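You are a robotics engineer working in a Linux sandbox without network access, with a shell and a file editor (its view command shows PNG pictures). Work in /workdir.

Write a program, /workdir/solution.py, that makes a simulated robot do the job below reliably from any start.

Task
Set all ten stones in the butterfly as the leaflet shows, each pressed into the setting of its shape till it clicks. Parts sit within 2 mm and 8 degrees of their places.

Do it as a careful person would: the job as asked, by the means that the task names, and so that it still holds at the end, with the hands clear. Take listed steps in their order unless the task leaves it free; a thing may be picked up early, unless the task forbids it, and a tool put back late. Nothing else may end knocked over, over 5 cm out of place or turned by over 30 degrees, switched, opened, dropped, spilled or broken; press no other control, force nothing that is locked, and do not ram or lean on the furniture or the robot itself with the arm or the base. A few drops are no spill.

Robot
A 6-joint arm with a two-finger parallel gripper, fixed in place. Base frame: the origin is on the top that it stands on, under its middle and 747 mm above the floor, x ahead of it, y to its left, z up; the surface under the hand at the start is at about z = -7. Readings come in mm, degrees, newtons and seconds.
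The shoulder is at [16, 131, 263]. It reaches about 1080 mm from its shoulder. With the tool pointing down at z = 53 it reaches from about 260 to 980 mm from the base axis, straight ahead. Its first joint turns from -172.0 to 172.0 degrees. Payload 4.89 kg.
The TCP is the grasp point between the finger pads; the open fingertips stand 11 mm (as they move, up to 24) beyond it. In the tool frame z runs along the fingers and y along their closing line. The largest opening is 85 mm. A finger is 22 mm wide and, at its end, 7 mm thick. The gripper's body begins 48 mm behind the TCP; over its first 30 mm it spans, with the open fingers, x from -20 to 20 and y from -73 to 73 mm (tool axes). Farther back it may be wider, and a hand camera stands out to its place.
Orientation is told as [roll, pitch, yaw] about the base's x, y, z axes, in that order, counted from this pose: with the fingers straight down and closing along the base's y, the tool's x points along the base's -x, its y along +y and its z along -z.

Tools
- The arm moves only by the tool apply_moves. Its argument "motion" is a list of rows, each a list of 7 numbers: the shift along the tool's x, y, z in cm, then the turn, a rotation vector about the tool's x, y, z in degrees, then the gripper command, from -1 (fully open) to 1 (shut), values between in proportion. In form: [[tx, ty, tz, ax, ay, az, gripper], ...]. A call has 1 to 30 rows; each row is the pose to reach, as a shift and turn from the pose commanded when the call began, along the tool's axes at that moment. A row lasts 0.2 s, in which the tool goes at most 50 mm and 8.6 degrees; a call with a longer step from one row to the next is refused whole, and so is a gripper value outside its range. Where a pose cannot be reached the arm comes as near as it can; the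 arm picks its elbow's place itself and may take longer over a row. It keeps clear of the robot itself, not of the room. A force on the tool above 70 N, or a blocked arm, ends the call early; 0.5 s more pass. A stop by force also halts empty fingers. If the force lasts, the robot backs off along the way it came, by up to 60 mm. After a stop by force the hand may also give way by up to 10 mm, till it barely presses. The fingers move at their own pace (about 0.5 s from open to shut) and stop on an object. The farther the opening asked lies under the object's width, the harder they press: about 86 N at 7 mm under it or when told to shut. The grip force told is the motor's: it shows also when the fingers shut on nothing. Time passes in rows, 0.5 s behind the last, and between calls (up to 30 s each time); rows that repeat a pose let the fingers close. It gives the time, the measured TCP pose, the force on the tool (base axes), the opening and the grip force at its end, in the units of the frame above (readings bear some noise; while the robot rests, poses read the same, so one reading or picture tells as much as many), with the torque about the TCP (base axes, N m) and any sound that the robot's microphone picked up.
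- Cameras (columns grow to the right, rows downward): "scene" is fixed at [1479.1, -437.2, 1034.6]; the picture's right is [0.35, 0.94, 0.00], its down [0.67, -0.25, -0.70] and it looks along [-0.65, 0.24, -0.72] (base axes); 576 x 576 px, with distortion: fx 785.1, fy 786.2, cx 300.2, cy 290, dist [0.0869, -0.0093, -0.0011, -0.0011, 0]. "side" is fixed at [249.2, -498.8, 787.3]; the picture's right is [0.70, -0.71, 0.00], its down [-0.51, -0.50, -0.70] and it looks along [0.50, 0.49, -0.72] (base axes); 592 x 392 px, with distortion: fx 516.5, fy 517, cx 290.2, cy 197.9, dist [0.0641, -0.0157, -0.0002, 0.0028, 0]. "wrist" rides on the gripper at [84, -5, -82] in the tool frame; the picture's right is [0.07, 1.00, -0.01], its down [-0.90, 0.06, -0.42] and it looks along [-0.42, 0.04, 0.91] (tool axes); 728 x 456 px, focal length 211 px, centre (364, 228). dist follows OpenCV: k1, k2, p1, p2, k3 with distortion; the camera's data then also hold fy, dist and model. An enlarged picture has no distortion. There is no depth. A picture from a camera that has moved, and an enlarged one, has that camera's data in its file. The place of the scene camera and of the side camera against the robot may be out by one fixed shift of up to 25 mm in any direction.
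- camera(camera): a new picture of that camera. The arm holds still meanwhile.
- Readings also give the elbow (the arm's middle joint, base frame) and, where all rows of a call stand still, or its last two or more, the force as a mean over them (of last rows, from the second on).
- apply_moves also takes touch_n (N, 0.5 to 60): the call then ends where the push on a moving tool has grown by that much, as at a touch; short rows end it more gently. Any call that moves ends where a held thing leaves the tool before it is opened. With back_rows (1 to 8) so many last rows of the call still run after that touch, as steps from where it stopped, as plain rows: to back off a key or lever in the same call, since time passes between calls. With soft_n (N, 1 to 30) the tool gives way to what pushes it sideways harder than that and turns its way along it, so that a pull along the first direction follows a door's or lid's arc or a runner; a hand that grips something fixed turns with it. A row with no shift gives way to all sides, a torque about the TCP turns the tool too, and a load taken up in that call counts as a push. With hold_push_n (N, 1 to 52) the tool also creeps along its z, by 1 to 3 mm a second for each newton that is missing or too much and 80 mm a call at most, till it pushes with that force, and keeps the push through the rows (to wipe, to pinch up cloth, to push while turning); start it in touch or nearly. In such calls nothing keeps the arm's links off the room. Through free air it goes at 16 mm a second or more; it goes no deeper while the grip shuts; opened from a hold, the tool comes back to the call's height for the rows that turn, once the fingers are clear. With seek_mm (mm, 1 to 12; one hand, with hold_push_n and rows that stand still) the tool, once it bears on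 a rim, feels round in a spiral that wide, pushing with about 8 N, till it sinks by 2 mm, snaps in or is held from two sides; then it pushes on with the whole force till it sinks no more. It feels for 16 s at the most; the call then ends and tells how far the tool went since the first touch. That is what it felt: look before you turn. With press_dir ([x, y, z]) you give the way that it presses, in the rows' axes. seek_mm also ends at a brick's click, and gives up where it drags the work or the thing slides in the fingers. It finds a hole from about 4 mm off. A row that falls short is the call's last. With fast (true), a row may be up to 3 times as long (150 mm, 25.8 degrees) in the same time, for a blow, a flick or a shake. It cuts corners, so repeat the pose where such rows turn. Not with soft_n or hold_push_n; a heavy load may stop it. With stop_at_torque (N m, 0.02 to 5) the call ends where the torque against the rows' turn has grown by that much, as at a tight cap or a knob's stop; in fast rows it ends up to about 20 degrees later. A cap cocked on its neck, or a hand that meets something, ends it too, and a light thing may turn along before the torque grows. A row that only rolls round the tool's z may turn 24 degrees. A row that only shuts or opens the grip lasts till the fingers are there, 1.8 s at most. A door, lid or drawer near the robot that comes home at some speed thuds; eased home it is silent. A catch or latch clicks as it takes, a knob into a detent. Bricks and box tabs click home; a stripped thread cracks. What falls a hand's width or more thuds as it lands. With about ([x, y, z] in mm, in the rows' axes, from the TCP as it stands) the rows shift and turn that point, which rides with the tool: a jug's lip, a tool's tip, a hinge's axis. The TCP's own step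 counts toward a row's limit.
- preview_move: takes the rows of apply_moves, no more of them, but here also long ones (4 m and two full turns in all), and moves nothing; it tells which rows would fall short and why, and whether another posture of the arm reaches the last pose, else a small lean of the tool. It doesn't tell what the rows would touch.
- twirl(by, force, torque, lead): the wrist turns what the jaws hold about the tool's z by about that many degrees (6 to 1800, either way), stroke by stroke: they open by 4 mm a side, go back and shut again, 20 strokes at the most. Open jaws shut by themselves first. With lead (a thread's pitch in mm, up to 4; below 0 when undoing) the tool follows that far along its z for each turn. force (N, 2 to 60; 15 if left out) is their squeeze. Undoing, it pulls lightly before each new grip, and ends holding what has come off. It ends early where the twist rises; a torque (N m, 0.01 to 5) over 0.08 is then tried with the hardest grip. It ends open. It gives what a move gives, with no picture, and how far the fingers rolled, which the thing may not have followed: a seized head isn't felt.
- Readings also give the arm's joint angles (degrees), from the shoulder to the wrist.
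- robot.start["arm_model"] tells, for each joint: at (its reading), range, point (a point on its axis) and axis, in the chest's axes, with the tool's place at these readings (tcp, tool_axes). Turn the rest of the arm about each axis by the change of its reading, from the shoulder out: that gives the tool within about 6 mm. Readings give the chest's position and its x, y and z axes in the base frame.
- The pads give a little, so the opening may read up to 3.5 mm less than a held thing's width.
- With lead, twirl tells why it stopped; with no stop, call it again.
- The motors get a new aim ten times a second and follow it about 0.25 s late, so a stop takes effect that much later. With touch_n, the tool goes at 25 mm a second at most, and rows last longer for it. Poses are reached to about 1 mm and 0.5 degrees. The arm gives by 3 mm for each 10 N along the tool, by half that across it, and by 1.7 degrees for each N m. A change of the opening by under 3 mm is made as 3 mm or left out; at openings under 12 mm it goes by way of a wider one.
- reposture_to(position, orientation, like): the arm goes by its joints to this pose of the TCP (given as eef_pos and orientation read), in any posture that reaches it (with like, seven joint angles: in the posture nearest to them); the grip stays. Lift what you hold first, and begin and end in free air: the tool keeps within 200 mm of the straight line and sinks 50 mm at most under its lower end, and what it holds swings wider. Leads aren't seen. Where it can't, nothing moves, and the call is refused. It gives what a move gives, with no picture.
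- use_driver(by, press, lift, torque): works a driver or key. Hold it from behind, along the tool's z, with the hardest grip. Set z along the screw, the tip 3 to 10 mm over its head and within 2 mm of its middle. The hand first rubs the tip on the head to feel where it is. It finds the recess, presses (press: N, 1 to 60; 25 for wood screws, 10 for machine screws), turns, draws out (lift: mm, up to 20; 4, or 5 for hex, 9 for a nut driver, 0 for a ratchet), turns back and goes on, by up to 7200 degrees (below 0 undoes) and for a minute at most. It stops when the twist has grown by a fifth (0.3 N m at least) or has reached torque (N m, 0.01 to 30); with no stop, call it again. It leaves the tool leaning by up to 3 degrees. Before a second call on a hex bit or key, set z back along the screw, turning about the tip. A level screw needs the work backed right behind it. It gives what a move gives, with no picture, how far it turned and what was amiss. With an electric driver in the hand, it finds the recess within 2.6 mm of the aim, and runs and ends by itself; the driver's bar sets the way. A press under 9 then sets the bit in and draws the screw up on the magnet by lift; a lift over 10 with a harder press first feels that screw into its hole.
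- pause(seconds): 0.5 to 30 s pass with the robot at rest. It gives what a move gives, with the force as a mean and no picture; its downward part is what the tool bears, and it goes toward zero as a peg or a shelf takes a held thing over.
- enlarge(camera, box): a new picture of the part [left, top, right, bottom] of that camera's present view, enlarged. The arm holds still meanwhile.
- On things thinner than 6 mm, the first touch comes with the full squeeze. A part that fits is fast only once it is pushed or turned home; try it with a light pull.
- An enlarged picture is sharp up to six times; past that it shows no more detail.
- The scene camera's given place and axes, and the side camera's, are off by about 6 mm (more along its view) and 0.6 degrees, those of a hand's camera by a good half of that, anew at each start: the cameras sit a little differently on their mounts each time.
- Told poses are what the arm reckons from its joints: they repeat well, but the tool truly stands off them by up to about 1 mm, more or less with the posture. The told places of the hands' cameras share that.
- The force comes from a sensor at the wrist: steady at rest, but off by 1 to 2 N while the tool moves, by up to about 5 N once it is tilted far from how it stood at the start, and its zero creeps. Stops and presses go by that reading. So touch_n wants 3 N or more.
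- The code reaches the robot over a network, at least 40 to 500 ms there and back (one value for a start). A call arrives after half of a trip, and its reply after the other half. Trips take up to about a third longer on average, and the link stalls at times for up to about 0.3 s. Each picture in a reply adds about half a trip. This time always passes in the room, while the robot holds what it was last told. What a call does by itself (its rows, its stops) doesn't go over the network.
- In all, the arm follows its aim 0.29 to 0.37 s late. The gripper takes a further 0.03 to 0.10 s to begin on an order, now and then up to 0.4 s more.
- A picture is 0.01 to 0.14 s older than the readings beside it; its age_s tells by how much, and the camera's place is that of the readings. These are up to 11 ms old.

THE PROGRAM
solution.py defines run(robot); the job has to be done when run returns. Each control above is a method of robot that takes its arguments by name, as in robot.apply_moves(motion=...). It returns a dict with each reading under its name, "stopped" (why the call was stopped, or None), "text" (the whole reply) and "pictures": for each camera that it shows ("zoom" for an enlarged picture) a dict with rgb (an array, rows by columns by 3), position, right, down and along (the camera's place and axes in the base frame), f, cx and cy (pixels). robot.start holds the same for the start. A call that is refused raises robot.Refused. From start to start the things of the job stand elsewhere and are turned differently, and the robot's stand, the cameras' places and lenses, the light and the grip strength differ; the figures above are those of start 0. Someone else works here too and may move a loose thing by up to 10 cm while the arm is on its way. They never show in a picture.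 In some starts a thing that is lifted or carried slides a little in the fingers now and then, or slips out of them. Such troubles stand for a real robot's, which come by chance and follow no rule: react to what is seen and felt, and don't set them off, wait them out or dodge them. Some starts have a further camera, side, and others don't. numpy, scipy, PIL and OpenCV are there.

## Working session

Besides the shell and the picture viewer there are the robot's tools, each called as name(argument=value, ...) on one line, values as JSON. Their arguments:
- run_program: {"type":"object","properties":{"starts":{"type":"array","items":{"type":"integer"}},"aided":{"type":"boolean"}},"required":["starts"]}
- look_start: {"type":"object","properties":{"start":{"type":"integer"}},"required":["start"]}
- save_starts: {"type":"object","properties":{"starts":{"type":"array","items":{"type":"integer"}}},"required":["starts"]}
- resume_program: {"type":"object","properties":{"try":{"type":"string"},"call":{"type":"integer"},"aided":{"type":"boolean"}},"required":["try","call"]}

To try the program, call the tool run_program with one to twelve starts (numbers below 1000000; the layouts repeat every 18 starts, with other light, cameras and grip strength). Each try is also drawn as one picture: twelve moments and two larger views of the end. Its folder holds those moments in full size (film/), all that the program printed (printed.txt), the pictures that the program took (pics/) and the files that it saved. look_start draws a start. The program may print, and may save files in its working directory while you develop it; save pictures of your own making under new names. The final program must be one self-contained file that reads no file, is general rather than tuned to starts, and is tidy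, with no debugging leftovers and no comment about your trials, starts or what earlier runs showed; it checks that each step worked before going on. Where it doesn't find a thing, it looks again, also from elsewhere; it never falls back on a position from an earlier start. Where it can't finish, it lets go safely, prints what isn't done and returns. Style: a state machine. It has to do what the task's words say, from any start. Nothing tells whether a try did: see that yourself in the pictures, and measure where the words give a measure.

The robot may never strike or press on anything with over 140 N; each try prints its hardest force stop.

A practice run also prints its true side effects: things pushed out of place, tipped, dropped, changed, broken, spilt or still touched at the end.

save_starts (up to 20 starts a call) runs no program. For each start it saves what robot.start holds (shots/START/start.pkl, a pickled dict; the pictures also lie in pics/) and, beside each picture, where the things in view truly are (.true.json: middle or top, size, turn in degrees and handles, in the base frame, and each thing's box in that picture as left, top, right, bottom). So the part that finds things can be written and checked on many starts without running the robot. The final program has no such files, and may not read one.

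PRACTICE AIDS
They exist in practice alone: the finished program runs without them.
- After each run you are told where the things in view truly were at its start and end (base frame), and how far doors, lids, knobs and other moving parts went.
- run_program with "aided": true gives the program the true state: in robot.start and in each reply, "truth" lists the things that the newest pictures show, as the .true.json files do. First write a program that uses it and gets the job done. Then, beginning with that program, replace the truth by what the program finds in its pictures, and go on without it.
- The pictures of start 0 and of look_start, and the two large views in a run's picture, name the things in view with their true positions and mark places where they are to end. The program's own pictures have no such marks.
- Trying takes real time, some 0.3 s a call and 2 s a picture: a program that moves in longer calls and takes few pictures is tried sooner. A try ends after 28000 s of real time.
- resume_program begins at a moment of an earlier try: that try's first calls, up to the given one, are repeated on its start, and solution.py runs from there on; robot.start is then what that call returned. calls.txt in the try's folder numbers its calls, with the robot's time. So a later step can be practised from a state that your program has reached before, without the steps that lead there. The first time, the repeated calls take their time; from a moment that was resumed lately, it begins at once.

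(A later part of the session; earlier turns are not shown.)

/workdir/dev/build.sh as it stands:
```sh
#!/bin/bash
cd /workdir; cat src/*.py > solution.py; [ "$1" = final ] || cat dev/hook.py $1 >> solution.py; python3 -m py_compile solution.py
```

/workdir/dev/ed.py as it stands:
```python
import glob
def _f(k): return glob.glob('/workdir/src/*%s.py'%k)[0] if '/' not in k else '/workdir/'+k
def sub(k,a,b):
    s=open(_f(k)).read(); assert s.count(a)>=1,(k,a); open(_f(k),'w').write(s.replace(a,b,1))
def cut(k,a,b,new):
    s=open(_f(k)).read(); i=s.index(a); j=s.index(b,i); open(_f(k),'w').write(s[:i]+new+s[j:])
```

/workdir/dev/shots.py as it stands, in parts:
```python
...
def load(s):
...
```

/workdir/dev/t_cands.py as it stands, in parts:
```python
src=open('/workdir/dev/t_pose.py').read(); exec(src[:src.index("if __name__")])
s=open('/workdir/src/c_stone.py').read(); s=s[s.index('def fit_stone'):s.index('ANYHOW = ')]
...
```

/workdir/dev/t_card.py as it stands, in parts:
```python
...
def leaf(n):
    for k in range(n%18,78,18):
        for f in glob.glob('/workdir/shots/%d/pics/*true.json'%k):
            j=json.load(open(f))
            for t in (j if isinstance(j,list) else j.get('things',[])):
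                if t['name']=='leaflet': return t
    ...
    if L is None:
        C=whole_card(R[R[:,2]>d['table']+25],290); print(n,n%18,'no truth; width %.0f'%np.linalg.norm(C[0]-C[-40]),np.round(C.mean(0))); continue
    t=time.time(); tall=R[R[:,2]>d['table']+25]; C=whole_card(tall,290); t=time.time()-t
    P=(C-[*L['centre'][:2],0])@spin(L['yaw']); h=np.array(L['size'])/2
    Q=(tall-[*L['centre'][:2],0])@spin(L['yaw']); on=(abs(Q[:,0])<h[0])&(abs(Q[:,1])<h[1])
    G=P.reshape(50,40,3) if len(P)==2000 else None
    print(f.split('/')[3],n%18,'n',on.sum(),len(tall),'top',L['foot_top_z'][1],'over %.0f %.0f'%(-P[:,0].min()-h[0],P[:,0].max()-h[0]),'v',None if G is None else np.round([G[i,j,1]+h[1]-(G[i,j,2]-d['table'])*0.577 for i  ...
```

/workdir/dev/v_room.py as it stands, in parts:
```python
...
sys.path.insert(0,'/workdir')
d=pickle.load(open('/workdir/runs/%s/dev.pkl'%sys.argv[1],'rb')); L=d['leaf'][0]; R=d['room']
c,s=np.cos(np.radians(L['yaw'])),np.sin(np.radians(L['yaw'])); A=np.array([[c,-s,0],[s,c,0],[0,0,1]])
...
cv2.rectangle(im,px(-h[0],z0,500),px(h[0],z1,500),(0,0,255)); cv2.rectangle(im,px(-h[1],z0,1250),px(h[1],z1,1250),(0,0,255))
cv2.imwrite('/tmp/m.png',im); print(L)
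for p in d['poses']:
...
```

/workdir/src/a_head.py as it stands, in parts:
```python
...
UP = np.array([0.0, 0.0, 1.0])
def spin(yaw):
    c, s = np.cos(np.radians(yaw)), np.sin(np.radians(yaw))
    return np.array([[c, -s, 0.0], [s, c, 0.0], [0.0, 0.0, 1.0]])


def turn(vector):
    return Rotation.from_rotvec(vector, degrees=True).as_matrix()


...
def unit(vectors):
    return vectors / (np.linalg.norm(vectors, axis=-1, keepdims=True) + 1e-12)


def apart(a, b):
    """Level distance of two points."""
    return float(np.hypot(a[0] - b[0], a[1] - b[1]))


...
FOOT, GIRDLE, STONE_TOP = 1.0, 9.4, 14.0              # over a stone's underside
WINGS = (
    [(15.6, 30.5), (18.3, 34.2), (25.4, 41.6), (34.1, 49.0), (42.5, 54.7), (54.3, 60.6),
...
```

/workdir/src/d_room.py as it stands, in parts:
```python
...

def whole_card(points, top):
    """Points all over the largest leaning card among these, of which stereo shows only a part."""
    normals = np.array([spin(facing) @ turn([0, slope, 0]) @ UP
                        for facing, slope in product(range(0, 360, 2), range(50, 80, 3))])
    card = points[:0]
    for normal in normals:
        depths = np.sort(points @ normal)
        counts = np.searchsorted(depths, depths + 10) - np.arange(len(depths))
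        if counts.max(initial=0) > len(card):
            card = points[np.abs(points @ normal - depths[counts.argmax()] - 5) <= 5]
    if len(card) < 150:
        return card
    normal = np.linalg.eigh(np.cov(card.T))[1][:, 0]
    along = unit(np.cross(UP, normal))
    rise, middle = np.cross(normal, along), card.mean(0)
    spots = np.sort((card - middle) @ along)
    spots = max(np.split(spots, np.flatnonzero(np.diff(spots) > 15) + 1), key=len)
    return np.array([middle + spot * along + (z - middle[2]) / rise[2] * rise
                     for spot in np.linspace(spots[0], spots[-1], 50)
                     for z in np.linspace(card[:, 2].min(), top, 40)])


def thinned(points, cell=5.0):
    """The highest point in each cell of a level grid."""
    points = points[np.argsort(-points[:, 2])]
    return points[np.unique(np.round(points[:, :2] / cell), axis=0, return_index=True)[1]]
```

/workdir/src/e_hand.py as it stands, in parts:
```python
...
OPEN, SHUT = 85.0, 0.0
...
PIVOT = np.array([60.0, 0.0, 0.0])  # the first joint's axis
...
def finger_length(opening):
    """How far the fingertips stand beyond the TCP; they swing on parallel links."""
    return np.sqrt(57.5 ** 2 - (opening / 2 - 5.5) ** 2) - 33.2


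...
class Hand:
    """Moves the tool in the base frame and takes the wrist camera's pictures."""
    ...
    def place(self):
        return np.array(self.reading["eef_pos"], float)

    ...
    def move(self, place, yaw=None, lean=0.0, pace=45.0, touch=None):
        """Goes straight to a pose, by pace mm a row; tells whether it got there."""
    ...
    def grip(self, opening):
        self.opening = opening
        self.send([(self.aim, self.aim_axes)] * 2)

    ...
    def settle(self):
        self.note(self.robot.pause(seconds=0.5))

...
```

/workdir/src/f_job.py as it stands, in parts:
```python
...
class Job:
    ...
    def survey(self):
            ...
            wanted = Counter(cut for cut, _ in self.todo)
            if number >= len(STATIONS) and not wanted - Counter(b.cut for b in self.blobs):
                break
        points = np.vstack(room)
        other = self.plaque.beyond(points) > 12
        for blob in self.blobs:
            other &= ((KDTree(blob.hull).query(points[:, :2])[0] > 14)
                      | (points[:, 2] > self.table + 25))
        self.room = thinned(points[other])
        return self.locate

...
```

```bash
cd /workdir && python3 - <<'EOF'
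exec(open('dev/ed.py').read())
sub('room',"np.diff(spots) > 15","np.diff(spots) > 40")
sub('dev/t_card.py',"t=time.time(); tall=R[R[:,2]>d['table']+25]","t=time.time(); tall=R")
EOF
dev/build.sh final; python3 dev/t_card.py | sed 's/ n .*over/ over/; s/ 0\..s//' | cut -c1-70
```

```text
030_start112 4 over 9 9 v [-5. -0. -6. -1.]
111 3 no truth; width 428 [-234.  782.  153.]
032_start113 5 over 11 10 v [-2.  1. -4. -0.]
032_start114 6 over 14 16 v [-11.  10.  -2.  19.]
116 8 no truth; width 422 [717. 328. 154.]
200 2 no truth; width 470 [754. 429. 157.]
201 3 no truth; width 429 [-233.  781.  153.]
033_start202 4 over 14 14 v [-5. -2. -6. -3.]
033_start203 5 over 7 -22 v [-6. -0. -7. -1.]
033_start205 7 over 11 13 v [-7. -4. -3. -0.]
206 8 no truth; width 419 [717. 327. 155.]
033_start207 9 over 13 15 v [-5.  1. -5.  1.]
033_start208 10 over 11 11 v [-7. -2. -4.  1.]
200 2 no truth; width 469 [754. 430. 156.]
035_start204 6 over 14 15 v [-9. -2.  0.  8.]
035_start205 7 over 11 10 v [-7. -3. -2.  1.]
035_start207 9 over 12 15 v [-4. -2. -4. -3.]
036_start209 11 over 9 8 v [-6. 14. -8. 12.]
210 12 no truth; width 449 [601. 377. 157.]
036_start211 13 over 14 -32 v [-5.  3. -1.  7.]
036_start212 14 over 11 14 v [-4. -1. -6. -3.]
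036_start213 15 over 13 12 v [-3.  5. -9. -1.]
036_start214 16 over 14 -182 v [ -3. -11.   1.  -6.]
036_start215 17 over 244 3 v [-5.  5. -8.  2.]
036_start216 0 over 218 14 v [-3.  1. -3.  1.]
036_start217 1 over 8 9 v [-8. -3. -8. -3.]
218 2 no truth; width 477 [758. 428. 156.]
219 3 no truth; width 428 [-232.  779.  153.]
036_start220 4 over 11 9 v [-7. -1. -8. -2.]
111 3 no truth; width 429 [-234.  780.  153.]
037_start113 5 over 8 -9 v [-4. -1. -5. -2.]
037_start117 9 over 10 10 v [-4. -1. -5. -2.]
037_start118 10 over 12 15 v [-9. -6. -4. -1.]
039_start117 9 over 11 15 v [-4. -2. -5. -3.]
042_start313 7 over 146 12 v [-7. -3. -2.  2.]
042_start316 10 over 13 14 v [-4. -1. -7. -4.]
042_start905023 1 over 11 12 v [-7. -1. -7. -1.]
```

```bash
cd /workdir && cat > /tmp/v.py <<'EOF'
import sys; sys.path.insert(0,'/workdir/dev')
from t_card import *
im=np.full((700,1500,3),255,np.uint8); k=1.0
for i,r in enumerate(['036_start214','036_start211','033_start203','036_start215']):
    d=pickle.load(open('/workdir/runs/%s/dev.pkl'%r,'rb')); L=leaf(int(r[9:])); h=np.array(L['size'])/2
    P=(d['room']-[*L['centre'][:2],0])@spin(L['yaw']); P=P[(abs(P[:,0])<370)&(abs(P[:,1])<h[1]+20)]
    px=lambda u,z:(int(375+750*(i%2)+k*u),int(320+350*(i//2)-k*z))
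    for p in P: cv2.circle(im,px(p[0],p[2]),1,(0,0,0),-1)
    cv2.rectangle(im,px(-h[0],0),px(h[0],L['foot_top_z'][1]),(0,0,255)); cv2.putText(im,r,px(-200,290),0,.6,(0,0,0))
    print(r,L['centre'],L['yaw'],np.round(d['plaque'][0]))
cv2.imwrite('/tmp/m.png',im)
EOF
python3 /tmp/v.py
```

```text
036_start214 [719.0, 215.0, 135.0] -5.0 [529. -87.  14.]
036_start211 [671.0, 363.0, 125.0] -1.0 [697. -16.   9.]
033_start203 [660.0, 259.0, 127.0] 4.0 [689. -28.  15.]
036_start215 [613.0, 307.0, 125.0] 10.0 [660.  36.  11.]
```

View /tmp/m.png

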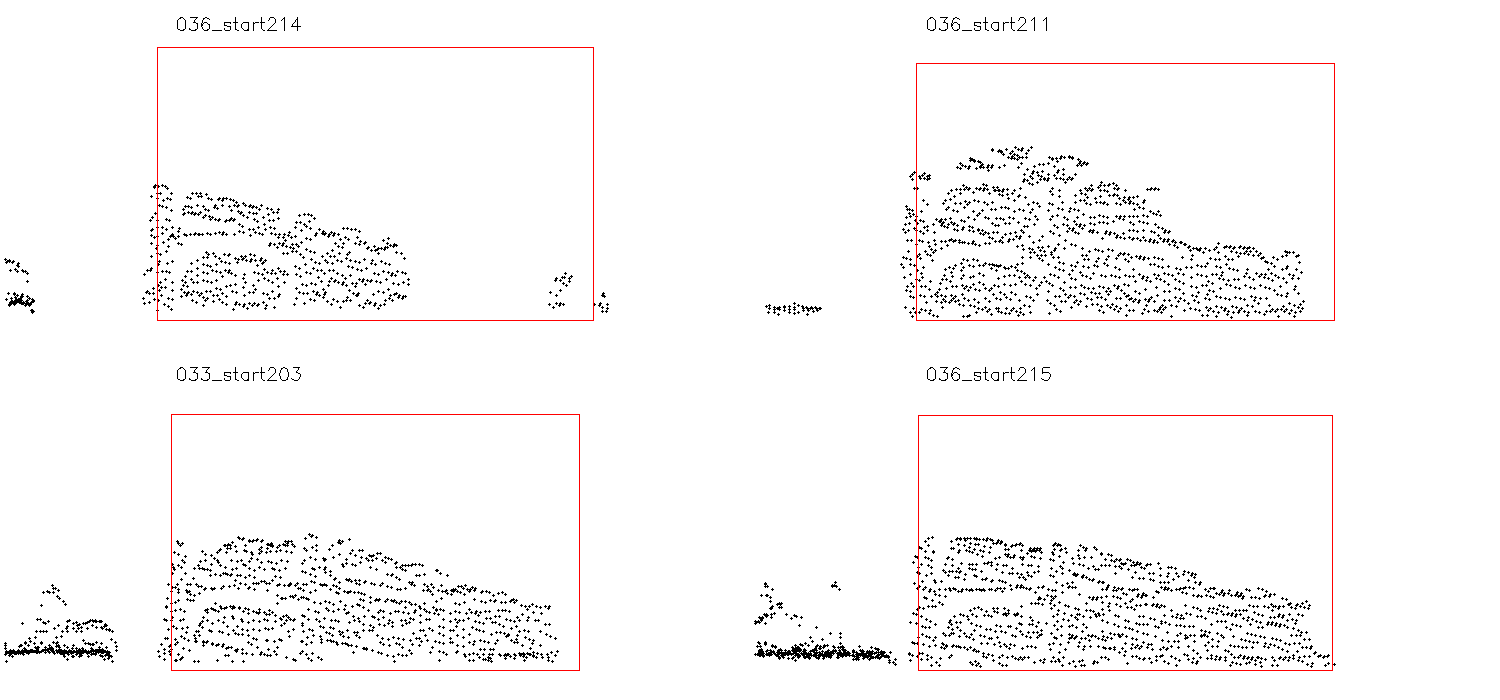

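```bash
cd /workdir && python3 - <<'EOF'
exec(open('dev/ed.py').read())
cut('room','def whole_card','def thinned','''def whole_leaflet(points, seen_from, table):
    """Points all over the leaflet's leaning card, of which these show the low and near part."""
    card = points[:0]
    for facing, slope in product(range(0, 360, 2), range(50, 80, 3)):
        depths = points @ spin(facing) @ turn([0, slope, 0]) @ UP
        ranked = np.sort(depths)
        counts = np.searchsorted(ranked, ranked + 10) - np.arange(len(ranked))
        if counts.max(initial=0) > len(card):
            card = points[np.abs(depths - ranked[counts.argmax()] - 5) <= 5]
    if len(card) < 300:
        return card
    middle, normal = card.mean(0), np.linalg.eigh(np.cov(card.T))[1][:, 0]
    along = unit(np.cross(UP, normal))
    rise, spots = np.cross(normal, along), np.sort((card - middle) @ along)
    spots = max(np.split(spots, np.flatnonzero(np.diff(spots) > 20) + 1), key=len)
    near, far = sorted(middle + np.outer(spots[[0, -1]], along), key=partial(apart, seen_from))
    far = near + unit(far - near) * max(apart(near, far), LEAFLET_WIDTH)
    return np.vstack([np.linspace(near, far, 50) + (table + z - middle[2]) / rise[2] * rise
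                      for z in np.linspace(30, LEAFLET_TOP, 40)])


''')
sub('head',"WINGS = (","LEAFLET_WIDTH, LEAFLET_TOP = 420.0, 280.0\nWINGS = (")
sub('job','''        self.room = thinned(points[other])
''','''        points = thinned(points[other])
        tall = points[points[:, 2] > self.table + 25]
        self.room = np.vstack([points, whole_leaflet(tall, middle, self.table)])
''')
s=open('dev/t_card.py').read()
s=s.replace("tall=R;","tall=R[R[:,2]>d['table']+25];").replace("whole_card(tall,290)","whole_leaflet(tall,d['plaque'][0],d['table'])").replace("whole_card(R[R[:,2]>d['table']+25],290)","whole_leaflet(R[R[:,2]>d['table']+25],d['plaque'][0],d['table'])").replace("C[0]-C[-40]","C[0]-C[49]").replace("P.reshape(50,40,3)","P.reshape(40,50,3).transpose(1,0,2)")
open('dev/t_card.py','w').write(s)
EOF
dev/build.sh final; python3 dev/t_card.py | grep -v "no truth" | sed 's/ n .*over/ over/; s/ v .*//; s/.*start//' | tr '\n' ';'; echo; python3 - <<'EOF'
for s in (313,316):
    L=[l.split() for l in open('/workdir/runs/040_start%d/calls.txt'%s)]
    t=[float(l[1]) for l in L]; seq=[]
    for i,l in enumerate(L):
        if l[3]=='apply_moves': seq.append(round(t[i]-t[i-1],1))
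        else:
            if len(seq)>=8: print(s,i-len(seq)+1,*seq)
            seq=[]
EOF
```

```text
112 4 over 9 9;113 5 over 9 4;114 6 over 14 13;202 4 over 14 11;203 5 over 36 -24;205 7 over 17 11;207 9 over 13 13;208 10 over 11 13;204 6 over 14 15;205 7 over 20 8;207 9 over 12 14;209 11 over 7 15;211 13 over 35 -32;212 14 over 11 11;213 15 over 11 10;214 16 over 9 -23;215 17 over 27 -20;216 0 over 11 13;217 1 over 8 9;220 4 over 11 9;113 5 over 21 -9;117 9 over 10 10;118 10 over 12 14;117 9 over 11 15;313 7 over 17 11;316 10 over 13 13;905023 1 over 12 4;
313 171 1.2 2.1 2.1 2.1 2.1 2.1 0.9 1.8
313 211 1.2 2.1 2.1 2.1 2.2 2.1 0.9 1.7
313 293 1.4 2.1 2.1 2.2 2.1 2.1 0.9 2.3
313 323 2.5 2.1 2.1 2.2 1.3 1.1 0.9 1.3
313 379 1.2 2.1 2.1 2.1 2.2 2.1 0.9 2.5
313 468 2.4 2.2 2.1 2.1 1.3 1.1 0.9 1.3
313 478 1.2 2.1 2.2 2.1 2.1 2.1 2.1 0.9 2.0
316 200 1.9 1.7 1.6 1.2 1.3 1.2 1.2 1.3 1.2 1.2 1.3 1.4 1.2 1.7
316 329 1.9 1.6 1.6 1.3 1.2 1.2 1.3 1.2 1.2 1.3 1.3 1.4 1.3 4.2
316 453 3.0 2.5 2.4 2.4 1.6 1.5 1.3 1.6
316 563 2.8 2.5 2.5 2.4 2.4 1.6 1.5 1.7
```

```bash
cd /workdir && python3 - <<'EOF'
exec(open('dev/ed.py').read())
sub('room',"points, seen_from, table","points, table")
sub('room',"partial(apart, seen_from)","partial(apart, PIVOT)")
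sub('job',"whole_leaflet(tall, middle, self.table)","whole_leaflet(tall, self.table)")
s=open('dev/t_card.py').read().replace("d['plaque'][0],",""); open('dev/t_card.py','w').write(s)
EOF
dev/build.sh final; python3 dev/t_card.py | grep -v "no truth" | sed 's/ n .*over/:/; s/ v .*//; s/.*start[0-9]* //' | tr '\n' ';'; echo; python3 - <<'EOF'
for s in (313,):
    L=[l.split() for l in open('/workdir/runs/040_start%d/calls.txt'%s)]
    t=[float(l[1]) for l in L]; o=''
    for i,l in enumerate(L):
        if i<112: continue
        o+= '%d '%round(10*(t[i]-t[i-1])) if l[3]=='apply_moves' else '|' if l[3]=='enlarge' else ''
        if i%50==0: o+='\n#%d '%(i+2)
    print(o)
EOF
grep -h "passed its limit" runs/0*/dev.txt | wc -l; grep -B2 -A1 "passed its limit" runs/03[0-7]*/dev.txt | cut -c1-150
```

```text
4: 9 9;5: 9 4;6: 14 13;4: 14 11;5: 5 7;7: 7 21;9: 13 13;10: 11 13;6: 14 15;7: 11 18;9: 12 14;11: 7 15;13: 13 -10;14: 11 11;15: 11 10;16: 9 -23;17: 9 -2;0: 10 13;1: 8 9;4: 11 9;5: 8 5;9: 10 10;10: 12 14;9: 11 15;7: 15 13;10: 13 13;1: 11 4;
14 27 ||16 ||24 21 21 22 13 11 22 |61 17 |19 |17 11 15 |14 19 ||16 ||12 
#152 ||12 ||11 |22 21 21 21 14 11 13 |12 21 21 21 21 21 9 18 |19 18 |18 |14 13 11 15 |15 35 ||16 ||
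#202 24 21 21 22 13 11 13 |12 21 21 21 22 21 9 17 |36 17 |18 |14 13 11 16 |15 33 ||17 ||12 ||25 21 21 21 13 11 
#252 14 |11 22 21 21 21 9 19 |41 17 |19 |17 11 15 |16 62 ||18 ||26 21 21 21 13 11 13 |14 21 21 22 21 21 9 23 
#302 |48 17 |18 |17 11 15 |16 53 ||18 ||25 21 21 22 13 11 9 13 |10 21 21 22 21 9 19 |79 17 |19 |16 11 15 
#352 |15 23 ||17 ||12 ||12 ||24 21 22 21 11 11 13 |12 21 21 21 22 21 9 25 |55 17 |18 |16 11 15 |15 51 
#402 ||17 ||13 ||25 21 21 21 13 11 14 |12 21 21 21 21 9 18 |16 |12 |12 |154 17 |18 |16 12 13 |14 
#452 43 ||17 ||12 ||12 ||24 22 21 21 13 11 9 13 |12 21 22 21 21 21 21 9 20 |25 17 |18 |17 11 15 |14 42 
#502 ||17 ||12 ||24 21 21 22 13 11 13 |12 21 21 21 21 10 11 |13 
6
runs/032_start114/dev.txt-PUT_DOWN #251 t=397 real=324 long [674.5, 92.8, 59.5] -132.2 16.3
runs/032_start114/dev.txt-  plaque #254 [669.9, 75.5, 14.0] yaw 13.8 S 1.084 share 0.99 TRUE [670.0, 75.0, 8.0] 14.0 tilt 0
runs/032_start114/dev.txt:    #257 {'touch_n': 4} [683.0, 5.3, 37.9] [0.2, -0.5, 1.4] 16.3 stopped in row 8: the force on the tool passed its limit at
runs/032_start114/dev.txt-  grip 22.3 21.6 F 0.1 [0.0, -0.6, 0.5] clear 18 swing 117
```

```bash
cd /workdir && cat > /tmp/nop.py <<'EOF'
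def run(robot):
    r = robot.start
    print(r['eef_pos'], r['gripper_width'], r['stopped'])
    g = 1 - 2 * r['gripper_width'] / 85
    print([l for l in robot.apply_moves(motion=[[0] * 6 + [max(g, -1)]])['text'].splitlines() if 'stop' in l])
EOF
cp /tmp/nop.py solution.py; grep -h -B1 "passed its limit" runs/0[0-2]*/dev.txt | cut -c1-170
```

```text
PUT_DOWN #915 t=1184 real=1024 drop [621.1, 111.2, 39.3] 28.6 34.6
    #916 {} [622.7, 112.6, 44.0] [-1.2, -0.2, 3.5] 0.0 heard: pop | stops so far: 1, the hardest at 70 N | stopped in row 4: the force on the tool passed its limit at 70 
  !! put_down Trouble('stopped in row 4: the force on the tool passed its limit at 70 N (the readings are from after the stop); the commanded pose is now the measured one
--
  fit #580 [727.6, 94.8, -0.7] yaw -17.7 tilt 111.8 sharp 0.18 d [0.6, -2.0, -0.3] 4.3 TRUE [731.0, 97.0, 0.0] -94.0 tilt 90
    #581 {} [723.2, 96.3, 25.5] [-1.7, -0.2, -0.3] 0.0 stops so far: 1, the hardest at 70 N | stopped in row 1: the force on the tool passed its limit at 70 N (the readin
--
  fit #665 [756.9, 110.2, -0.3] yaw -42.9 tilt 90.0 sharp 0.62 d [-0.1, -0.0, 0.0] -0.2 TRUE [758.0, 113.0, 0.0] -43.0 tilt 90
    #666 {} [764.7, 111.4, 38.4] [-1.2, 0.0, -0.6] 9.2 stops so far: 2, the hardest at 154 N | stopped in row 2: the force on the tool passed its limit at 154 N (the read
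```

resume_program(try="040_start313", call=375)

```text
start 313: the program ran to its end; ended at 489 s after 1 calls; force stops 1, the hardest at 70 N; side effects: the hand isn't clear of bf round0; picture: runs/043_start313/film.png
truly, at the start (base frame, mm): butterfly plaque middle [649.0, 143.0, 3.0], turned 175.0 degrees; long stone middle [543.0, -3.0, 0.0], turned 123.0 degrees; hexagon stone middle [687.0, 0.0, 0.0], turned 120.0 degrees; oval stone middle [470.0, 55.0, 0.0], turned -98.0 degrees; oval stone middle [809.0, 89.0, 0.0], turned 82.0 degrees; drop stone middle [358.0, 22.0, 0.0], turned 17.0 degrees; drop stone middle [581.0, -75.0, 0.0], turned -10.0 degrees; round stone middle [873.0, 77.0, 0.0], turned 61.0 degrees; round stone middle [343.0, 173.0, 0.0], turned -173.0 degrees; square stone middle [798.0, -60.0, 0.0], turned 37.0 degrees; square stone middle [448.0, -21.0, 0.0], turned 21.0 degrees; resin bottle middle [308.0, -109.0, 43.0], turned 96.0 degrees
truly, at the end (base frame, mm): butterfly plaque middle [649.0, 143.0, 3.0], turned 175.0 degrees; long stone middle [650.0, 152.0, 17.0], turned 174.0 degrees; hexagon stone middle [646.0, 109.0, 17.0], turned 114.0 degrees; oval stone middle [604.0, 127.0, 17.0], turned 174.0 degrees; oval stone middle [691.0, 119.0, 17.0], turned 175.0 degrees; drop stone middle [616.0, 177.0, 17.0], turned 174.0 degrees; drop stone middle [688.0, 170.0, 17.0], turned 174.0 degrees; round stone middle [723.0, 86.0, 18.0], turned 63.0 degrees; round stone middle [343.0, 173.0, 0.0], turned -173.0 degrees; square stone middle [798.0, -60.0, 0.0], turned 37.0 degrees; square stone middle [448.0, -21.0, 0.0], turned 21.0 degrees; leaflet middle [557.0, 387.0, 117.0], turned -5.0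 degrees
[722.8, 85.7, 56.1] 22.9 None
['stops so far: 1, the hardest at 70 N']
```

```bash
cd /workdir && sed -n 366,377p runs/040_start313/calls.txt | tr '\n' ';'
```

```text
366 475.9 s apply_moves;367 477.0 s pause;368 477.1 s enlarge;369 477.2 s enlarge;370 479.6 s apply_moves;371 481.7 s apply_moves;372 483.9 s apply_moves;373 486.0 s apply_moves;374 487.1 s apply_moves;375 488.2 s apply_moves;376 489.5 s apply_moves;377 490.6 s pause;
```

```bash
cd /workdir && cat > solution.py <<'EOF'
def run(robot):
    r = robot.start
    def show(r): print(r['eef_pos'], r['gripper_width'], r['gripper_force'], r['wrist_force'], [l[:90] for l in r['text'].splitlines() if 'stop' in l or 'heard' in l])
    show(r)
    g = 1 - 2 * (r['gripper_width'] + 6) / 85
    show(robot.apply_moves(motion=[[0] * 6 + [g]] * 2))
EOF
```

```text
(no output)
```

resume_program(try="040_start313", call=373)

```text
start 313: the program ran to its end; ended at 487 s after 1 calls; force stops 1, the hardest at 70 N; side effects: the hand isn't clear of bf round0; picture: runs/044_start313/film.png
truly, at the start (base frame, mm): butterfly plaque middle [649.0, 143.0, 3.0], turned 175.0 degrees; long stone middle [543.0, -3.0, 0.0], turned 123.0 degrees; hexagon stone middle [687.0, 0.0, 0.0], turned 120.0 degrees; oval stone middle [470.0, 55.0, 0.0], turned -98.0 degrees; oval stone middle [809.0, 89.0, 0.0], turned 82.0 degrees; drop stone middle [358.0, 22.0, 0.0], turned 17.0 degrees; drop stone middle [581.0, -75.0, 0.0], turned -10.0 degrees; round stone middle [873.0, 77.0, 0.0], turned 61.0 degrees; round stone middle [343.0, 173.0, 0.0], turned -173.0 degrees; square stone middle [798.0, -60.0, 0.0], turned 37.0 degrees; square stone middle [448.0, -21.0, 0.0], turned 21.0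 degrees; resin bottle middle [308.0, -109.0, 43.0], turned 96.0 degrees
truly, at the end (base frame, mm): butterfly plaque middle [649.0, 143.0, 3.0], turned 175.0 degrees; long stone middle [650.0, 152.0, 17.0], turned 174.0 degrees; hexagon stone middle [646.0, 109.0, 17.0], turned 114.0 degrees; oval stone middle [604.0, 127.0, 17.0], turned 174.0 degrees; oval stone middle [691.0, 119.0, 17.0], turned 175.0 degrees; drop stone middle [616.0, 177.0, 17.0], turned 174.0 degrees; drop stone middle [688.0, 170.0, 17.0], turned 174.0 degrees; round stone middle [723.0, 86.0, 18.0], turned 63.0 degrees; round stone middle [343.0, 173.0, 0.0], turned -173.0 degrees; square stone middle [798.0, -60.0, 0.0], turned 37.0 degrees; square stone middle [448.0, -21.0, 0.0], turned 21.0 degrees; leaflet middle [557.0, 387.0, 117.0], turned -5.0 degrees
[722.8, 85.7, 40.8] 16.8 30.6 [-1.1, 0.3, 2.4] ['stops so far: 1, the hardest at 70 N']
[722.9, 85.6, 39.7] 22.9 0.1 [0.2, 0.1, 0.1] ['stops so far: 1, the hardest at 70 N']
```

```bash
cd /workdir && cat > solution.py <<'EOF'
def run(robot):
    r = robot.start
    print(r['eef_pos'], r['gripper_width'], r['gripper_force'], r['wrist_force'], [l[:90] for l in r['text'].splitlines() if 'stop' in l or 'heard' in l])
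EOF
sed -n 322,332p runs/040_start313/calls.txt | tr '\n' ';'
```

```text
322 417.7 s enlarge;323 420.2 s apply_moves;324 422.3 s apply_moves;325 424.4 s apply_moves;326 426.6 s apply_moves;327 427.9 s apply_moves;328 429.0 s apply_moves;329 429.9 s apply_moves;330 431.2 s apply_moves;331 432.3 s pause;332 432.4 s enlarge;
```

resume_program(try="040_start313", call=372)

```text
start 313: the program ran to its end; ended at 484 s after 0 calls; force stops 1, the hardest at 70 N; side effects: bf round0 is still touched; picture: runs/045_start313/film.png
truly, at the start (base frame, mm): butterfly plaque middle [649.0, 143.0, 3.0], turned 175.0 degrees; long stone middle [543.0, -3.0, 0.0], turned 123.0 degrees; hexagon stone middle [687.0, 0.0, 0.0], turned 120.0 degrees; oval stone middle [470.0, 55.0, 0.0], turned -98.0 degrees; oval stone middle [809.0, 89.0, 0.0], turned 82.0 degrees; drop stone middle [358.0, 22.0, 0.0], turned 17.0 degrees; drop stone middle [581.0, -75.0, 0.0], turned -10.0 degrees; round stone middle [873.0, 77.0, 0.0], turned 61.0 degrees; round stone middle [343.0, 173.0, 0.0], turned -173.0 degrees; square stone middle [798.0, -60.0, 0.0], turned 37.0 degrees; square stone middle [448.0, -21.0, 0.0], turned 21.0 degrees; resin bottle middle [308.0, -109.0, 43.0], turned 96.0 degrees
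truly, at the end (base frame, mm): butterfly plaque middle [649.0, 143.0, 3.0], turned 175.0 degrees; long stone middle [650.0, 152.0, 17.0], turned 174.0 degrees; hexagon stone middle [646.0, 109.0, 17.0], turned 114.0 degrees; oval stone middle [604.0, 127.0, 17.0], turned 174.0 degrees; oval stone middle [691.0, 119.0, 17.0], turned 175.0 degrees; drop stone middle [616.0, 177.0, 17.0], turned 174.0 degrees; drop stone middle [688.0, 170.0, 17.0], turned 174.0 degrees; round stone middle [723.0, 86.0, 18.0], turned 63.0 degrees; round stone middle [343.0, 173.0, 0.0], turned -173.0 degrees; square stone middle [798.0, -60.0, 0.0], turned 37.0 degrees; square stone middle [448.0, -21.0, 0.0], turned 21.0 degrees; leaflet middle [557.0, 387.0, 117.0], turned -5.0 degrees
[722.6, 85.8, 40.7] 16.8 30.6 [-1.5, -0.1, 21.7] ['stops so far: 1, the hardest at 70 N']
```

```bash
cd /workdir && sed -n 344,353p runs/040_start313/calls.txt | tr '\n' ';'; echo; grep "  grip 0.0 [1-9]" runs/042_start313/dev.txt | cut -c1-50 | tr '\n' ';'
```

```text
344 456.6 s pause;345 456.6 s enlarge;346 458.5 s apply_moves;347 459.6 s pause;348 459.7 s enlarge;349 461.3 s apply_moves;350 462.4 s apply_moves;351 463.9 s apply_moves;352 464.0 s enlarge;353 465.5 s apply_moves;
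  grip 0.0 16.0 F 30.6 [0.0, -0.3, 0.5] clear 45 s;  grip 0.0 16.8 F 30.8 [-0.4, -0.5, 0.6] clear 14 ;  grip 0.0 34.0 F 30.6 [-0.1, 0.1, -0.9] clear 16 ;  grip 0.0 23.5 F 29.8 [0.1, 0.1, 0.4] clear 26 sw;  grip 0.0 23.5 F 29.5 [0.1, -0.4, 0.2] clear 15 s;  grip 0.0 20.8 F 30.0 [-0.6, 0.3, 0.3] clear 45 s;  grip 0.0 20.8 F 29.8 [-0.2, 0.0, 0.8] clear 45 s;  grip 0.0 16.8 F 30.6 [-0.9, -0.5, 0.9] clear 26 ;  grip 0.0 16.8 F 31.0 [-0.4, -0.1, 0.3] clear 6 s;  grip 0.0 15.5 F 18.8 [0.0, 0.1, 0.4] clear 45 sw;  grip 0.0 15.5 F 18.6 [0.6, -0.5, 0.6] clear 45 s;
```

resume_program(try="040_start313", call=349)

```text
start 313: the program ran to its end; ended at 461 s after 0 calls; force stops 1, the hardest at 70 N; side effects: bf round0 is still touched; picture: runs/046_start313/film.png
truly, at the start (base frame, mm): butterfly plaque middle [649.0, 143.0, 3.0], turned 175.0 degrees; long stone middle [543.0, -3.0, 0.0], turned 123.0 degrees; hexagon stone middle [687.0, 0.0, 0.0], turned 120.0 degrees; oval stone middle [470.0, 55.0, 0.0], turned -98.0 degrees; oval stone middle [809.0, 89.0, 0.0], turned 82.0 degrees; drop stone middle [358.0, 22.0, 0.0], turned 17.0 degrees; drop stone middle [581.0, -75.0, 0.0], turned -10.0 degrees; round stone middle [873.0, 77.0, 0.0], turned 61.0 degrees; round stone middle [343.0, 173.0, 0.0], turned -173.0 degrees; square stone middle [798.0, -60.0, 0.0], turned 37.0 degrees; square stone middle [448.0, -21.0, 0.0], turned 21.0 degrees; resin bottle middle [308.0, -109.0, 43.0], turned 96.0 degrees
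truly, at the end (base frame, mm): butterfly plaque middle [649.0, 143.0, 3.0], turned 175.0 degrees; long stone middle [650.0, 152.0, 17.0], turned 174.0 degrees; hexagon stone middle [646.0, 109.0, 17.0], turned 114.0 degrees; oval stone middle [604.0, 127.0, 17.0], turned 174.0 degrees; oval stone middle [691.0, 119.0, 17.0], turned 175.0 degrees; drop stone middle [616.0, 177.0, 17.0], turned 174.0 degrees; drop stone middle [688.0, 170.0, 17.0], turned 174.0 degrees; round stone middle [873.0, 77.0, 0.0], turned 60.0 degrees; round stone middle [343.0, 173.0, 0.0], turned -173.0 degrees; square stone middle [798.0, -60.0, 0.0], turned 37.0 degrees; square stone middle [448.0, -21.0, 0.0], turned 21.0 degrees; leaflet middle [557.0, 387.0, 117.0], turned -5.0 degrees
[872.7, 77.0, 22.6] 16.8 16.8 [-0.3, -0.6, 0.9] ['stops so far: 1, the hardest at 70 N']
```

resume_program(try="040_start313", call=180)

```text
start 313: the program ran to its end; ended at 228 s after 0 calls; force stops 1, the hardest at 70 N; side effects: none; picture: runs/047_start313/film.png
truly, at the start (base frame, mm): butterfly plaque middle [649.0, 143.0, 3.0], turned 175.0 degrees; long stone middle [543.0, -3.0, 0.0], turned 123.0 degrees; hexagon stone middle [687.0, 0.0, 0.0], turned 120.0 degrees; oval stone middle [470.0, 55.0, 0.0], turned -98.0 degrees; oval stone middle [809.0, 89.0, 0.0], turned 82.0 degrees; drop stone middle [358.0, 22.0, 0.0], turned 17.0 degrees; drop stone middle [581.0, -75.0, 0.0], turned -10.0 degrees; round stone middle [873.0, 77.0, 0.0], turned 61.0 degrees; round stone middle [343.0, 173.0, 0.0], turned -173.0 degrees; square stone middle [798.0, -60.0, 0.0], turned 37.0 degrees; square stone middle [448.0, -21.0, 0.0], turned 21.0 degrees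; resin bottle middle [308.0, -109.0, 43.0], turned 96.0 degrees
truly, at the end (base frame, mm): butterfly plaque middle [649.0, 143.0, 3.0], turned 175.0 degrees; long stone middle [650.0, 152.0, 17.0], turned 174.0 degrees; hexagon stone middle [646.0, 109.0, 17.0], turned 114.0 degrees; oval stone middle [470.0, 55.0, 0.0], turned -98.0 degrees; oval stone middle [809.0, 89.0, 0.0], turned 82.0 degrees; drop stone middle [358.0, 22.0, 0.0], turned 17.0 degrees; drop stone middle [581.0, -75.0, 0.0], turned -10.0 degrees; round stone middle [873.0, 77.0, 0.0], turned 61.0 degrees; round stone middle [343.0, 173.0, 0.0], turned -173.0 degrees; square stone middle [798.0, -60.0, 0.0], turned 37.0 degrees; square stone middle [448.0, -21.0, 0.0], turned 21.0 degrees; leaflet middle [557.0, 387.0, 117.0], turned -5.0 degrees
[823.8, 42.0, 102.6] 0.0 25.6 [-0.6, 0.4, -0.1] []
```

```bash
cd /workdir && python3 - <<'EOF'
for r in ('040_start313','042_start313','040_start316','042_start316'):
    L=[l.split() for l in open('/workdir/runs/%s/calls.txt'%r)]
    t=[float(l[1]) for l in L]; o=''
    for i,l in enumerate(L):
        if 26<i<46 or 100<i<128: o+= '%d:%d '%(i+1,round(10*(t[i]-t[i-1]))) if l[3]=='apply_moves' else '|' if l[3]=='enlarge' else ''
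    print(r,o)
EOF
sed -n '/^FEEL/,/^SURVEY/p' runs/042_start313/dev.txt | cut -c1-150
```

```text
040_start313 |29:18 30:15 31:52 32:22 33:9 34:30 36:9 |39:22 |42:11 |45:13 102:44 103:17 |106:18 |109:17 110:11 111:15 |113:14 114:27 ||118:16 ||122:24 123:21 124:21 125:22 126:13 127:11 128:22 
042_start313 |29:19 30:15 31:51 32:22 33:9 34:30 36:9 |39:22 |42:10 |45:11 102:44 103:17 |106:18 |109:10 110:9 111:16 112:11 113:15 |115:14 116:27 ||120:16 ||124:12 ||128:12 
040_start316 |29:47 30:43 31:19 32:54 33:29 34:18 35:32 37:12 |40:68 |43:15 |46:16 |103:25 104:20 |107:24 |110:23 111:16 112:17 113:18 |115:19 116:40 117:13 118:14 |121:69 |124:15 |127:16 
042_start316 |29:48 30:43 31:18 32:54 33:29 34:12 35:38 37:13 |40:68 |43:14 |46:18 |103:25 104:20 |107:23 |110:19 111:16 112:17 113:16 |115:19 116:40 ||120:22 ||124:29 125:25 126:24 127:24 128:17 
FEEL_HEIGHT #28 t=41 real=39 long [649.4, 143.7, 220.4] 110.9 0.0
    #32 {'touch_n': 4} [656.4, 211.0, 31.5] [0.4, -0.1, 1.4] 0.0 stopped in row 8: the force on the tool changed by as much as was asked; the commande
    #34 {'touch_n': 4} [656.5, 210.5, 31.6] [0.1, 0.1, 0.5] 0.0 stopped in row 12: the force on the tool changed by as much as was asked; the commande
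  plaque #38 [649.7, 143.3, 8.4] yaw 174.5 S 1.074 share 1.00 TRUE [649.0, 143.0, 3.0] 175.0 tilt 0
  table -7.47 mount [0.21, 1.71, -0.62, -0.55, 0.04, -0.03]
SURVEY #38 t=59 real=52 long [656.3, 210.8, 71.4] 84.4 0.0
```

resume_program(try="040_start313", call=111)

```text
start 313: the program ran to its end; ended at 145 s after 0 calls; force stops 1, the hardest at 70 N; side effects: bf long0 is still touched; picture: runs/048_start313/film.png
truly, at the start (base frame, mm): butterfly plaque middle [649.0, 143.0, 3.0], turned 175.0 degrees; long stone middle [543.0, -3.0, 0.0], turned 123.0 degrees; hexagon stone middle [687.0, 0.0, 0.0], turned 120.0 degrees; oval stone middle [470.0, 55.0, 0.0], turned -98.0 degrees; oval stone middle [809.0, 89.0, 0.0], turned 82.0 degrees; drop stone middle [358.0, 22.0, 0.0], turned 17.0 degrees; drop stone middle [581.0, -75.0, 0.0], turned -10.0 degrees; round stone middle [873.0, 77.0, 0.0], turned 61.0 degrees; round stone middle [343.0, 173.0, 0.0], turned -173.0 degrees; square stone middle [798.0, -60.0, 0.0], turned 37.0 degrees; square stone middle [448.0, -21.0, 0.0], turned 21.0 degrees; resin bottle middle [308.0, -109.0, 43.0], turned 96.0 degrees
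truly, at the end (base frame, mm): butterfly plaque middle [649.0, 143.0, 3.0], turned 175.0 degrees; long stone middle [543.0, -3.0, 9.0], turned 123.0 degrees; hexagon stone middle [687.0, 0.0, 0.0], turned 120.0 degrees; oval stone middle [470.0, 55.0, 0.0], turned -98.0 degrees; oval stone middle [809.0, 89.0, 0.0], turned 82.0 degrees; drop stone middle [358.0, 22.0, 0.0], turned 17.0 degrees; drop stone middle [581.0, -75.0, 0.0], turned -10.0 degrees; round stone middle [873.0, 77.0, 0.0], turned 61.0 degrees; round stone middle [343.0, 173.0, 0.0], turned -173.0 degrees; square stone middle [798.0, -60.0, 0.0], turned 37.0 degrees; square stone middle [448.0, -21.0, 0.0], turned 21.0 degrees; resin bottle middle [308.0, -109.0, 43.0], turned 96.0 degrees; toadstool figure middle [272.0, 146.0, 26.0], turned -4.0 degrees; fish figure middle [276.0, 209.0, 23.0], turned -4.0 degrees; candle cup middle [208.0, 86.0, 14.0], turned -4.0 degrees; clover figure middle [212.0, 150.0, 26.0], turned -4.0 degrees
[543.8, -2.5, 31.2] 16.0 31.1 [0.0, -0.4, -0.1] ['stops so far: 1, the hardest at 70 N']
```

resume_program(try="040_start313", call=32)

```text
start 313: the program ran to its end; ended at 51 s after 0 calls; force stops 0; side effects: bf plaque is still touched; picture: runs/049_start313/film.png
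truly, at the start (base frame, mm): butterfly plaque middle [649.0, 143.0, 3.0], turned 175.0 degrees; long stone middle [543.0, -3.0, 0.0], turned 123.0 degrees; hexagon stone middle [687.0, 0.0, 0.0], turned 120.0 degrees; oval stone middle [470.0, 55.0, 0.0], turned -98.0 degrees; oval stone middle [809.0, 89.0, 0.0], turned 82.0 degrees; drop stone middle [358.0, 22.0, 0.0], turned 17.0 degrees; drop stone middle [581.0, -75.0, 0.0], turned -10.0 degrees; round stone middle [873.0, 77.0, 0.0], turned 61.0 degrees; round stone middle [343.0, 173.0, 0.0], turned -173.0 degrees; square stone middle [798.0, -60.0, 0.0], turned 37.0 degrees; square stone middle [448.0, -21.0, 0.0], turned 21.0 degrees; resin bottle middle [308.0, -109.0, 43.0], turned 96.0 degrees
truly, at the end (base frame, mm): butterfly plaque middle [649.0, 143.0, 3.0], turned 175.0 degrees; long stone middle [543.0, -3.0, 0.0], turned 123.0 degrees; hexagon stone middle [687.0, 0.0, 0.0], turned 120.0 degrees; oval stone middle [470.0, 55.0, 0.0], turned -98.0 degrees; oval stone middle [809.0, 89.0, 0.0], turned 82.0 degrees; drop stone middle [358.0, 22.0, 0.0], turned 17.0 degrees; drop stone middle [581.0, -75.0, 0.0], turned -10.0 degrees; round stone middle [873.0, 77.0, 0.0], turned 61.0 degrees; round stone middle [343.0, 173.0, 0.0], turned -173.0 degrees; square stone middle [798.0, -60.0, 0.0], turned 37.0 degrees; square stone middle [448.0, -21.0, 0.0], turned 21.0 degrees; leaflet middle [557.0, 387.0, 117.0], turned -5.0 degrees; fish figure middle [276.0, 209.0, 23.0], turned -4.0 degrees; toadstool figure middle [272.0, 146.0, 26.0], turned -4.0 degrees; candle middle [254.0, 271.0, 37.0], turned -4.0 degrees; lab beaker middle [257.0, 384.0, 40.0], turned 18.0 degrees
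[656.5, 210.6, 31.6] 0.0 22.5 [-0.4, -0.7, 1.0] ['stopped in row 8: the force on the tool changed by as much as was asked; the commanded pos']
```

resume_program(try="040_start313", call=109)

```text
start 313: the program ran to its end; ended at 142 s after 0 calls; force stops 1, the hardest at 70 N; side effects: bf long0 is still touched; picture: runs/050_start313/film.png
truly, at the start (base frame, mm): butterfly plaque middle [649.0, 143.0, 3.0], turned 175.0 degrees; long stone middle [543.0, -3.0, 0.0], turned 123.0 degrees; hexagon stone middle [687.0, 0.0, 0.0], turned 120.0 degrees; oval stone middle [470.0, 55.0, 0.0], turned -98.0 degrees; oval stone middle [809.0, 89.0, 0.0], turned 82.0 degrees; drop stone middle [358.0, 22.0, 0.0], turned 17.0 degrees; drop stone middle [581.0, -75.0, 0.0], turned -10.0 degrees; round stone middle [873.0, 77.0, 0.0], turned 61.0 degrees; round stone middle [343.0, 173.0, 0.0], turned -173.0 degrees; square stone middle [798.0, -60.0, 0.0], turned 37.0 degrees; square stone middle [448.0, -21.0, 0.0], turned 21.0 degrees; resin bottle middle [308.0, -109.0, 43.0], turned 96.0 degrees
truly, at the end (base frame, mm): butterfly plaque middle [649.0, 143.0, 3.0], turned 175.0 degrees; long stone middle [543.0, -3.0, 0.0], turned 123.0 degrees; hexagon stone middle [687.0, 0.0, 0.0], turned 120.0 degrees; oval stone middle [470.0, 55.0, 0.0], turned -98.0 degrees; oval stone middle [809.0, 89.0, 0.0], turned 82.0 degrees; drop stone middle [358.0, 22.0, 0.0], turned 17.0 degrees; drop stone middle [581.0, -75.0, 0.0], turned -10.0 degrees; round stone middle [873.0, 77.0, 0.0], turned 61.0 degrees; round stone middle [343.0, 173.0, 0.0], turned -173.0 degrees; square stone middle [798.0, -60.0, 0.0], turned 37.0 degrees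; square stone middle [448.0, -21.0, 0.0], turned 21.0 degrees; resin bottle middle [308.0, -109.0, 43.0], turned 96.0 degrees; toadstool figure middle [272.0, 146.0, 26.0], turned -4.0 degrees; fish figure middle [276.0, 209.0, 23.0], turned -4.0 degrees; candle cup middle [208.0, 86.0, 14.0], turned -4.0 degrees; clover figure middle [212.0, 150.0, 26.0], turned -4.0 degrees
[544.0, -2.5, 22.1] 16.4 7.0 [-0.3, -1.0, 0.4] ['stops so far: 1, the hardest at 70 N', 'stopped in row 2: the held thing left the tool; the commanded pose is now the measured one']
```

resume_program(try="040_start313", call=36)

```text
start 313: the program ran to its end; ended at 56 s after 0 calls; force stops 1, the hardest at 70 N; side effects: none; picture: runs/051_start313/film.png
truly, at the start (base frame, mm): butterfly plaque middle [649.0, 143.0, 3.0], turned 175.0 degrees; long stone middle [543.0, -3.0, 0.0], turned 123.0 degrees; hexagon stone middle [687.0, 0.0, 0.0], turned 120.0 degrees; oval stone middle [470.0, 55.0, 0.0], turned -98.0 degrees; oval stone middle [809.0, 89.0, 0.0], turned 82.0 degrees; drop stone middle [358.0, 22.0, 0.0], turned 17.0 degrees; drop stone middle [581.0, -75.0, 0.0], turned -10.0 degrees; round stone middle [873.0, 77.0, 0.0], turned 61.0 degrees; round stone middle [343.0, 173.0, 0.0], turned -173.0 degrees; square stone middle [798.0, -60.0, 0.0], turned 37.0 degrees; square stone middle [448.0, -21.0, 0.0], turned 21.0 degrees; resin bottle middle [308.0, -109.0, 43.0], turned 96.0 degrees
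truly, at the end (base frame, mm): butterfly plaque middle [649.0, 143.0, 3.0], turned 175.0 degrees; long stone middle [543.0, -3.0, 0.0], turned 123.0 degrees; hexagon stone middle [687.0, 0.0, 0.0], turned 120.0 degrees; oval stone middle [470.0, 55.0, 0.0], turned -98.0 degrees; oval stone middle [809.0, 89.0, 0.0], turned 82.0 degrees; drop stone middle [358.0, 22.0, 0.0], turned 17.0 degrees; drop stone middle [581.0, -75.0, 0.0], turned -10.0 degrees; round stone middle [873.0, 77.0, 0.0], turned 61.0 degrees; round stone middle [343.0, 173.0, 0.0], turned -173.0 degrees; square stone middle [798.0, -60.0, 0.0], turned 37.0 degrees; square stone middle [448.0, -21.0, 0.0], turned 21.0 degrees; leaflet middle [557.0, 387.0, 117.0], turned -5.0 degrees; fish figure middle [276.0, 209.0, 23.0], turned -4.0 degrees; toadstool figure middle [272.0, 146.0, 26.0], turned -4.0 degrees; candle middle [254.0, 271.0, 37.0], turned -4.0 degrees; lab beaker middle [257.0, 384.0, 40.0], turned 18.0 degrees
[656.7, 210.8, 71.8] 0.0 22.5 [0.1, -0.5, -0.3] ['stops so far: 1, the hardest at 70 N']
```

```bash
cd /workdir && cat > /tmp/x_touch.py <<'EOF'

def run(robot):
    r = robot.start
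    print(r['eef_pos'], r['wrist_force'], [l[:130] for l in r['text'].splitlines() if 'stop' in l or 'heard' in l])
    class R:
        def __getattr__(s, n): return getattr(robot, n)
    rec = R(); rec.start = dict(robot.pause(seconds=0.5)); rec.start['pictures'] = robot.camera(camera='wrist')['pictures']
    hand = Hand(rec); hand.opening = SHUT
    board = hand.place - finger_length(0) * UP
    for opening, pace in ((0, 0.4), (0, 2.0), (15, 0.4), (15, 2.0)):
        out, zs = [], []
        hand.move(board + (finger_length(0) + 4) * UP); hand.grip(opening)
        for k in range(50):
            hand.move(board + (finger_length(opening) + 2.5 + 0.013 * k) * UP)
            hand.move(hand.aim - 6 * UP, pace=pace, touch=4)
            s = hand.reading['stopped'] or 'none'
            if 'changed by' not in s: out.append(s[38:72])
            hand.settle(); zs.append(hand.place[2] - finger_length(opening))
        print(opening, pace, out, np.round([np.mean(zs), np.std(zs)], 2))
    hand.move(hand.aim + 40 * UP)
EOF
dev/build.sh final; cat /tmp/x_touch.py >> solution.py
```

```text
(no output)
```

resume_program(try="040_start313", call=34)

```text
start 313: the program ran to its end; ended at 948 s after 611 calls; force stops 3, the hardest at 70 N; side effects: none; picture: runs/052_start313/film.png
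truly, at the start (base frame, mm): butterfly plaque middle [649.0, 143.0, 3.0], turned 175.0 degrees; long stone middle [543.0, -3.0, 0.0], turned 123.0 degrees; hexagon stone middle [687.0, 0.0, 0.0], turned 120.0 degrees; oval stone middle [470.0, 55.0, 0.0], turned -98.0 degrees; oval stone middle [809.0, 89.0, 0.0], turned 82.0 degrees; drop stone middle [358.0, 22.0, 0.0], turned 17.0 degrees; drop stone middle [581.0, -75.0, 0.0], turned -10.0 degrees; round stone middle [873.0, 77.0, 0.0], turned 61.0 degrees; round stone middle [343.0, 173.0, 0.0], turned -173.0 degrees; square stone middle [798.0, -60.0, 0.0], turned 37.0 degrees; square stone middle [448.0, -21.0, 0.0], turned 21.0 degrees; resin bottle middle [308.0, -109.0, 43.0], turned 96.0 degrees
truly, at the end (base frame, mm): butterfly plaque middle [649.0, 143.0, 3.0], turned 175.0 degrees; long stone middle [543.0, -3.0, 0.0], turned 123.0 degrees; hexagon stone middle [687.0, 0.0, 0.0], turned 120.0 degrees; oval stone middle [470.0, 55.0, 0.0], turned -98.0 degrees; oval stone middle [809.0, 89.0, 0.0], turned 82.0 degrees; drop stone middle [358.0, 22.0, 0.0], turned 17.0 degrees; drop stone middle [581.0, -75.0, 0.0], turned -10.0 degrees; round stone middle [873.0, 77.0, 0.0], turned 61.0 degrees; round stone middle [343.0, 173.0, 0.0], turned -173.0 degrees; square stone middle [798.0, -60.0, 0.0], turned 37.0 degrees; square stone middle [448.0, -21.0, 0.0], turned 21.0 degrees; leaflet middle [557.0, 387.0, 117.0], turned -5.0 degrees; fish figure middle [276.0, 209.0, 23.0], turned -4.0 degrees; toadstool figure middle [272.0, 146.0, 26.0], turned -4.0 degrees; candle middle [254.0, 271.0, 37.0], turned -4.0 degrees; lab beaker middle [257.0, 384.0, 40.0], turned 18.0 degrees
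[656.6, 210.7, 31.6] [0.4, -0.7, 1.1] ['stops so far: 1, the hardest at 70 N', 'stopped in row 13: the force on the tool passed its limit at 70 N (the readings are from after the stop); the commanded pose is no']
0 0.4 ['ol passed its limit at 70 N (the r'] [7.46 0.09]
0 2.0 ['l passed its limit at 70 N (the re'] [7.47 0.1 ]
15 0.4 [] [7.54 0.1 ]
15 2.0 [] [7.53 0.1 ]
```

```bash
cd /workdir && python3 - <<'EOF'
s=open('/tmp/x_touch.py').read()
s=s.replace("((0, 0.4), (0, 2.0), (15, 0.4), (15, 2.0))","((0, 2.0), (15, 2.0), (3, 2.0))").replace("range(50)","range(300)").replace("0.013 * k","0.0023 * k").replace("out.append(s[38:72])","out.append(s.split('(')[0][-9:])").replace("hand.settle(); zs","zs")
open('/tmp/x_touch.py','w').write(s)
EOF
dev/build.sh final; cat /tmp/x_touch.py >> solution.py
```

```text
(no output)
```

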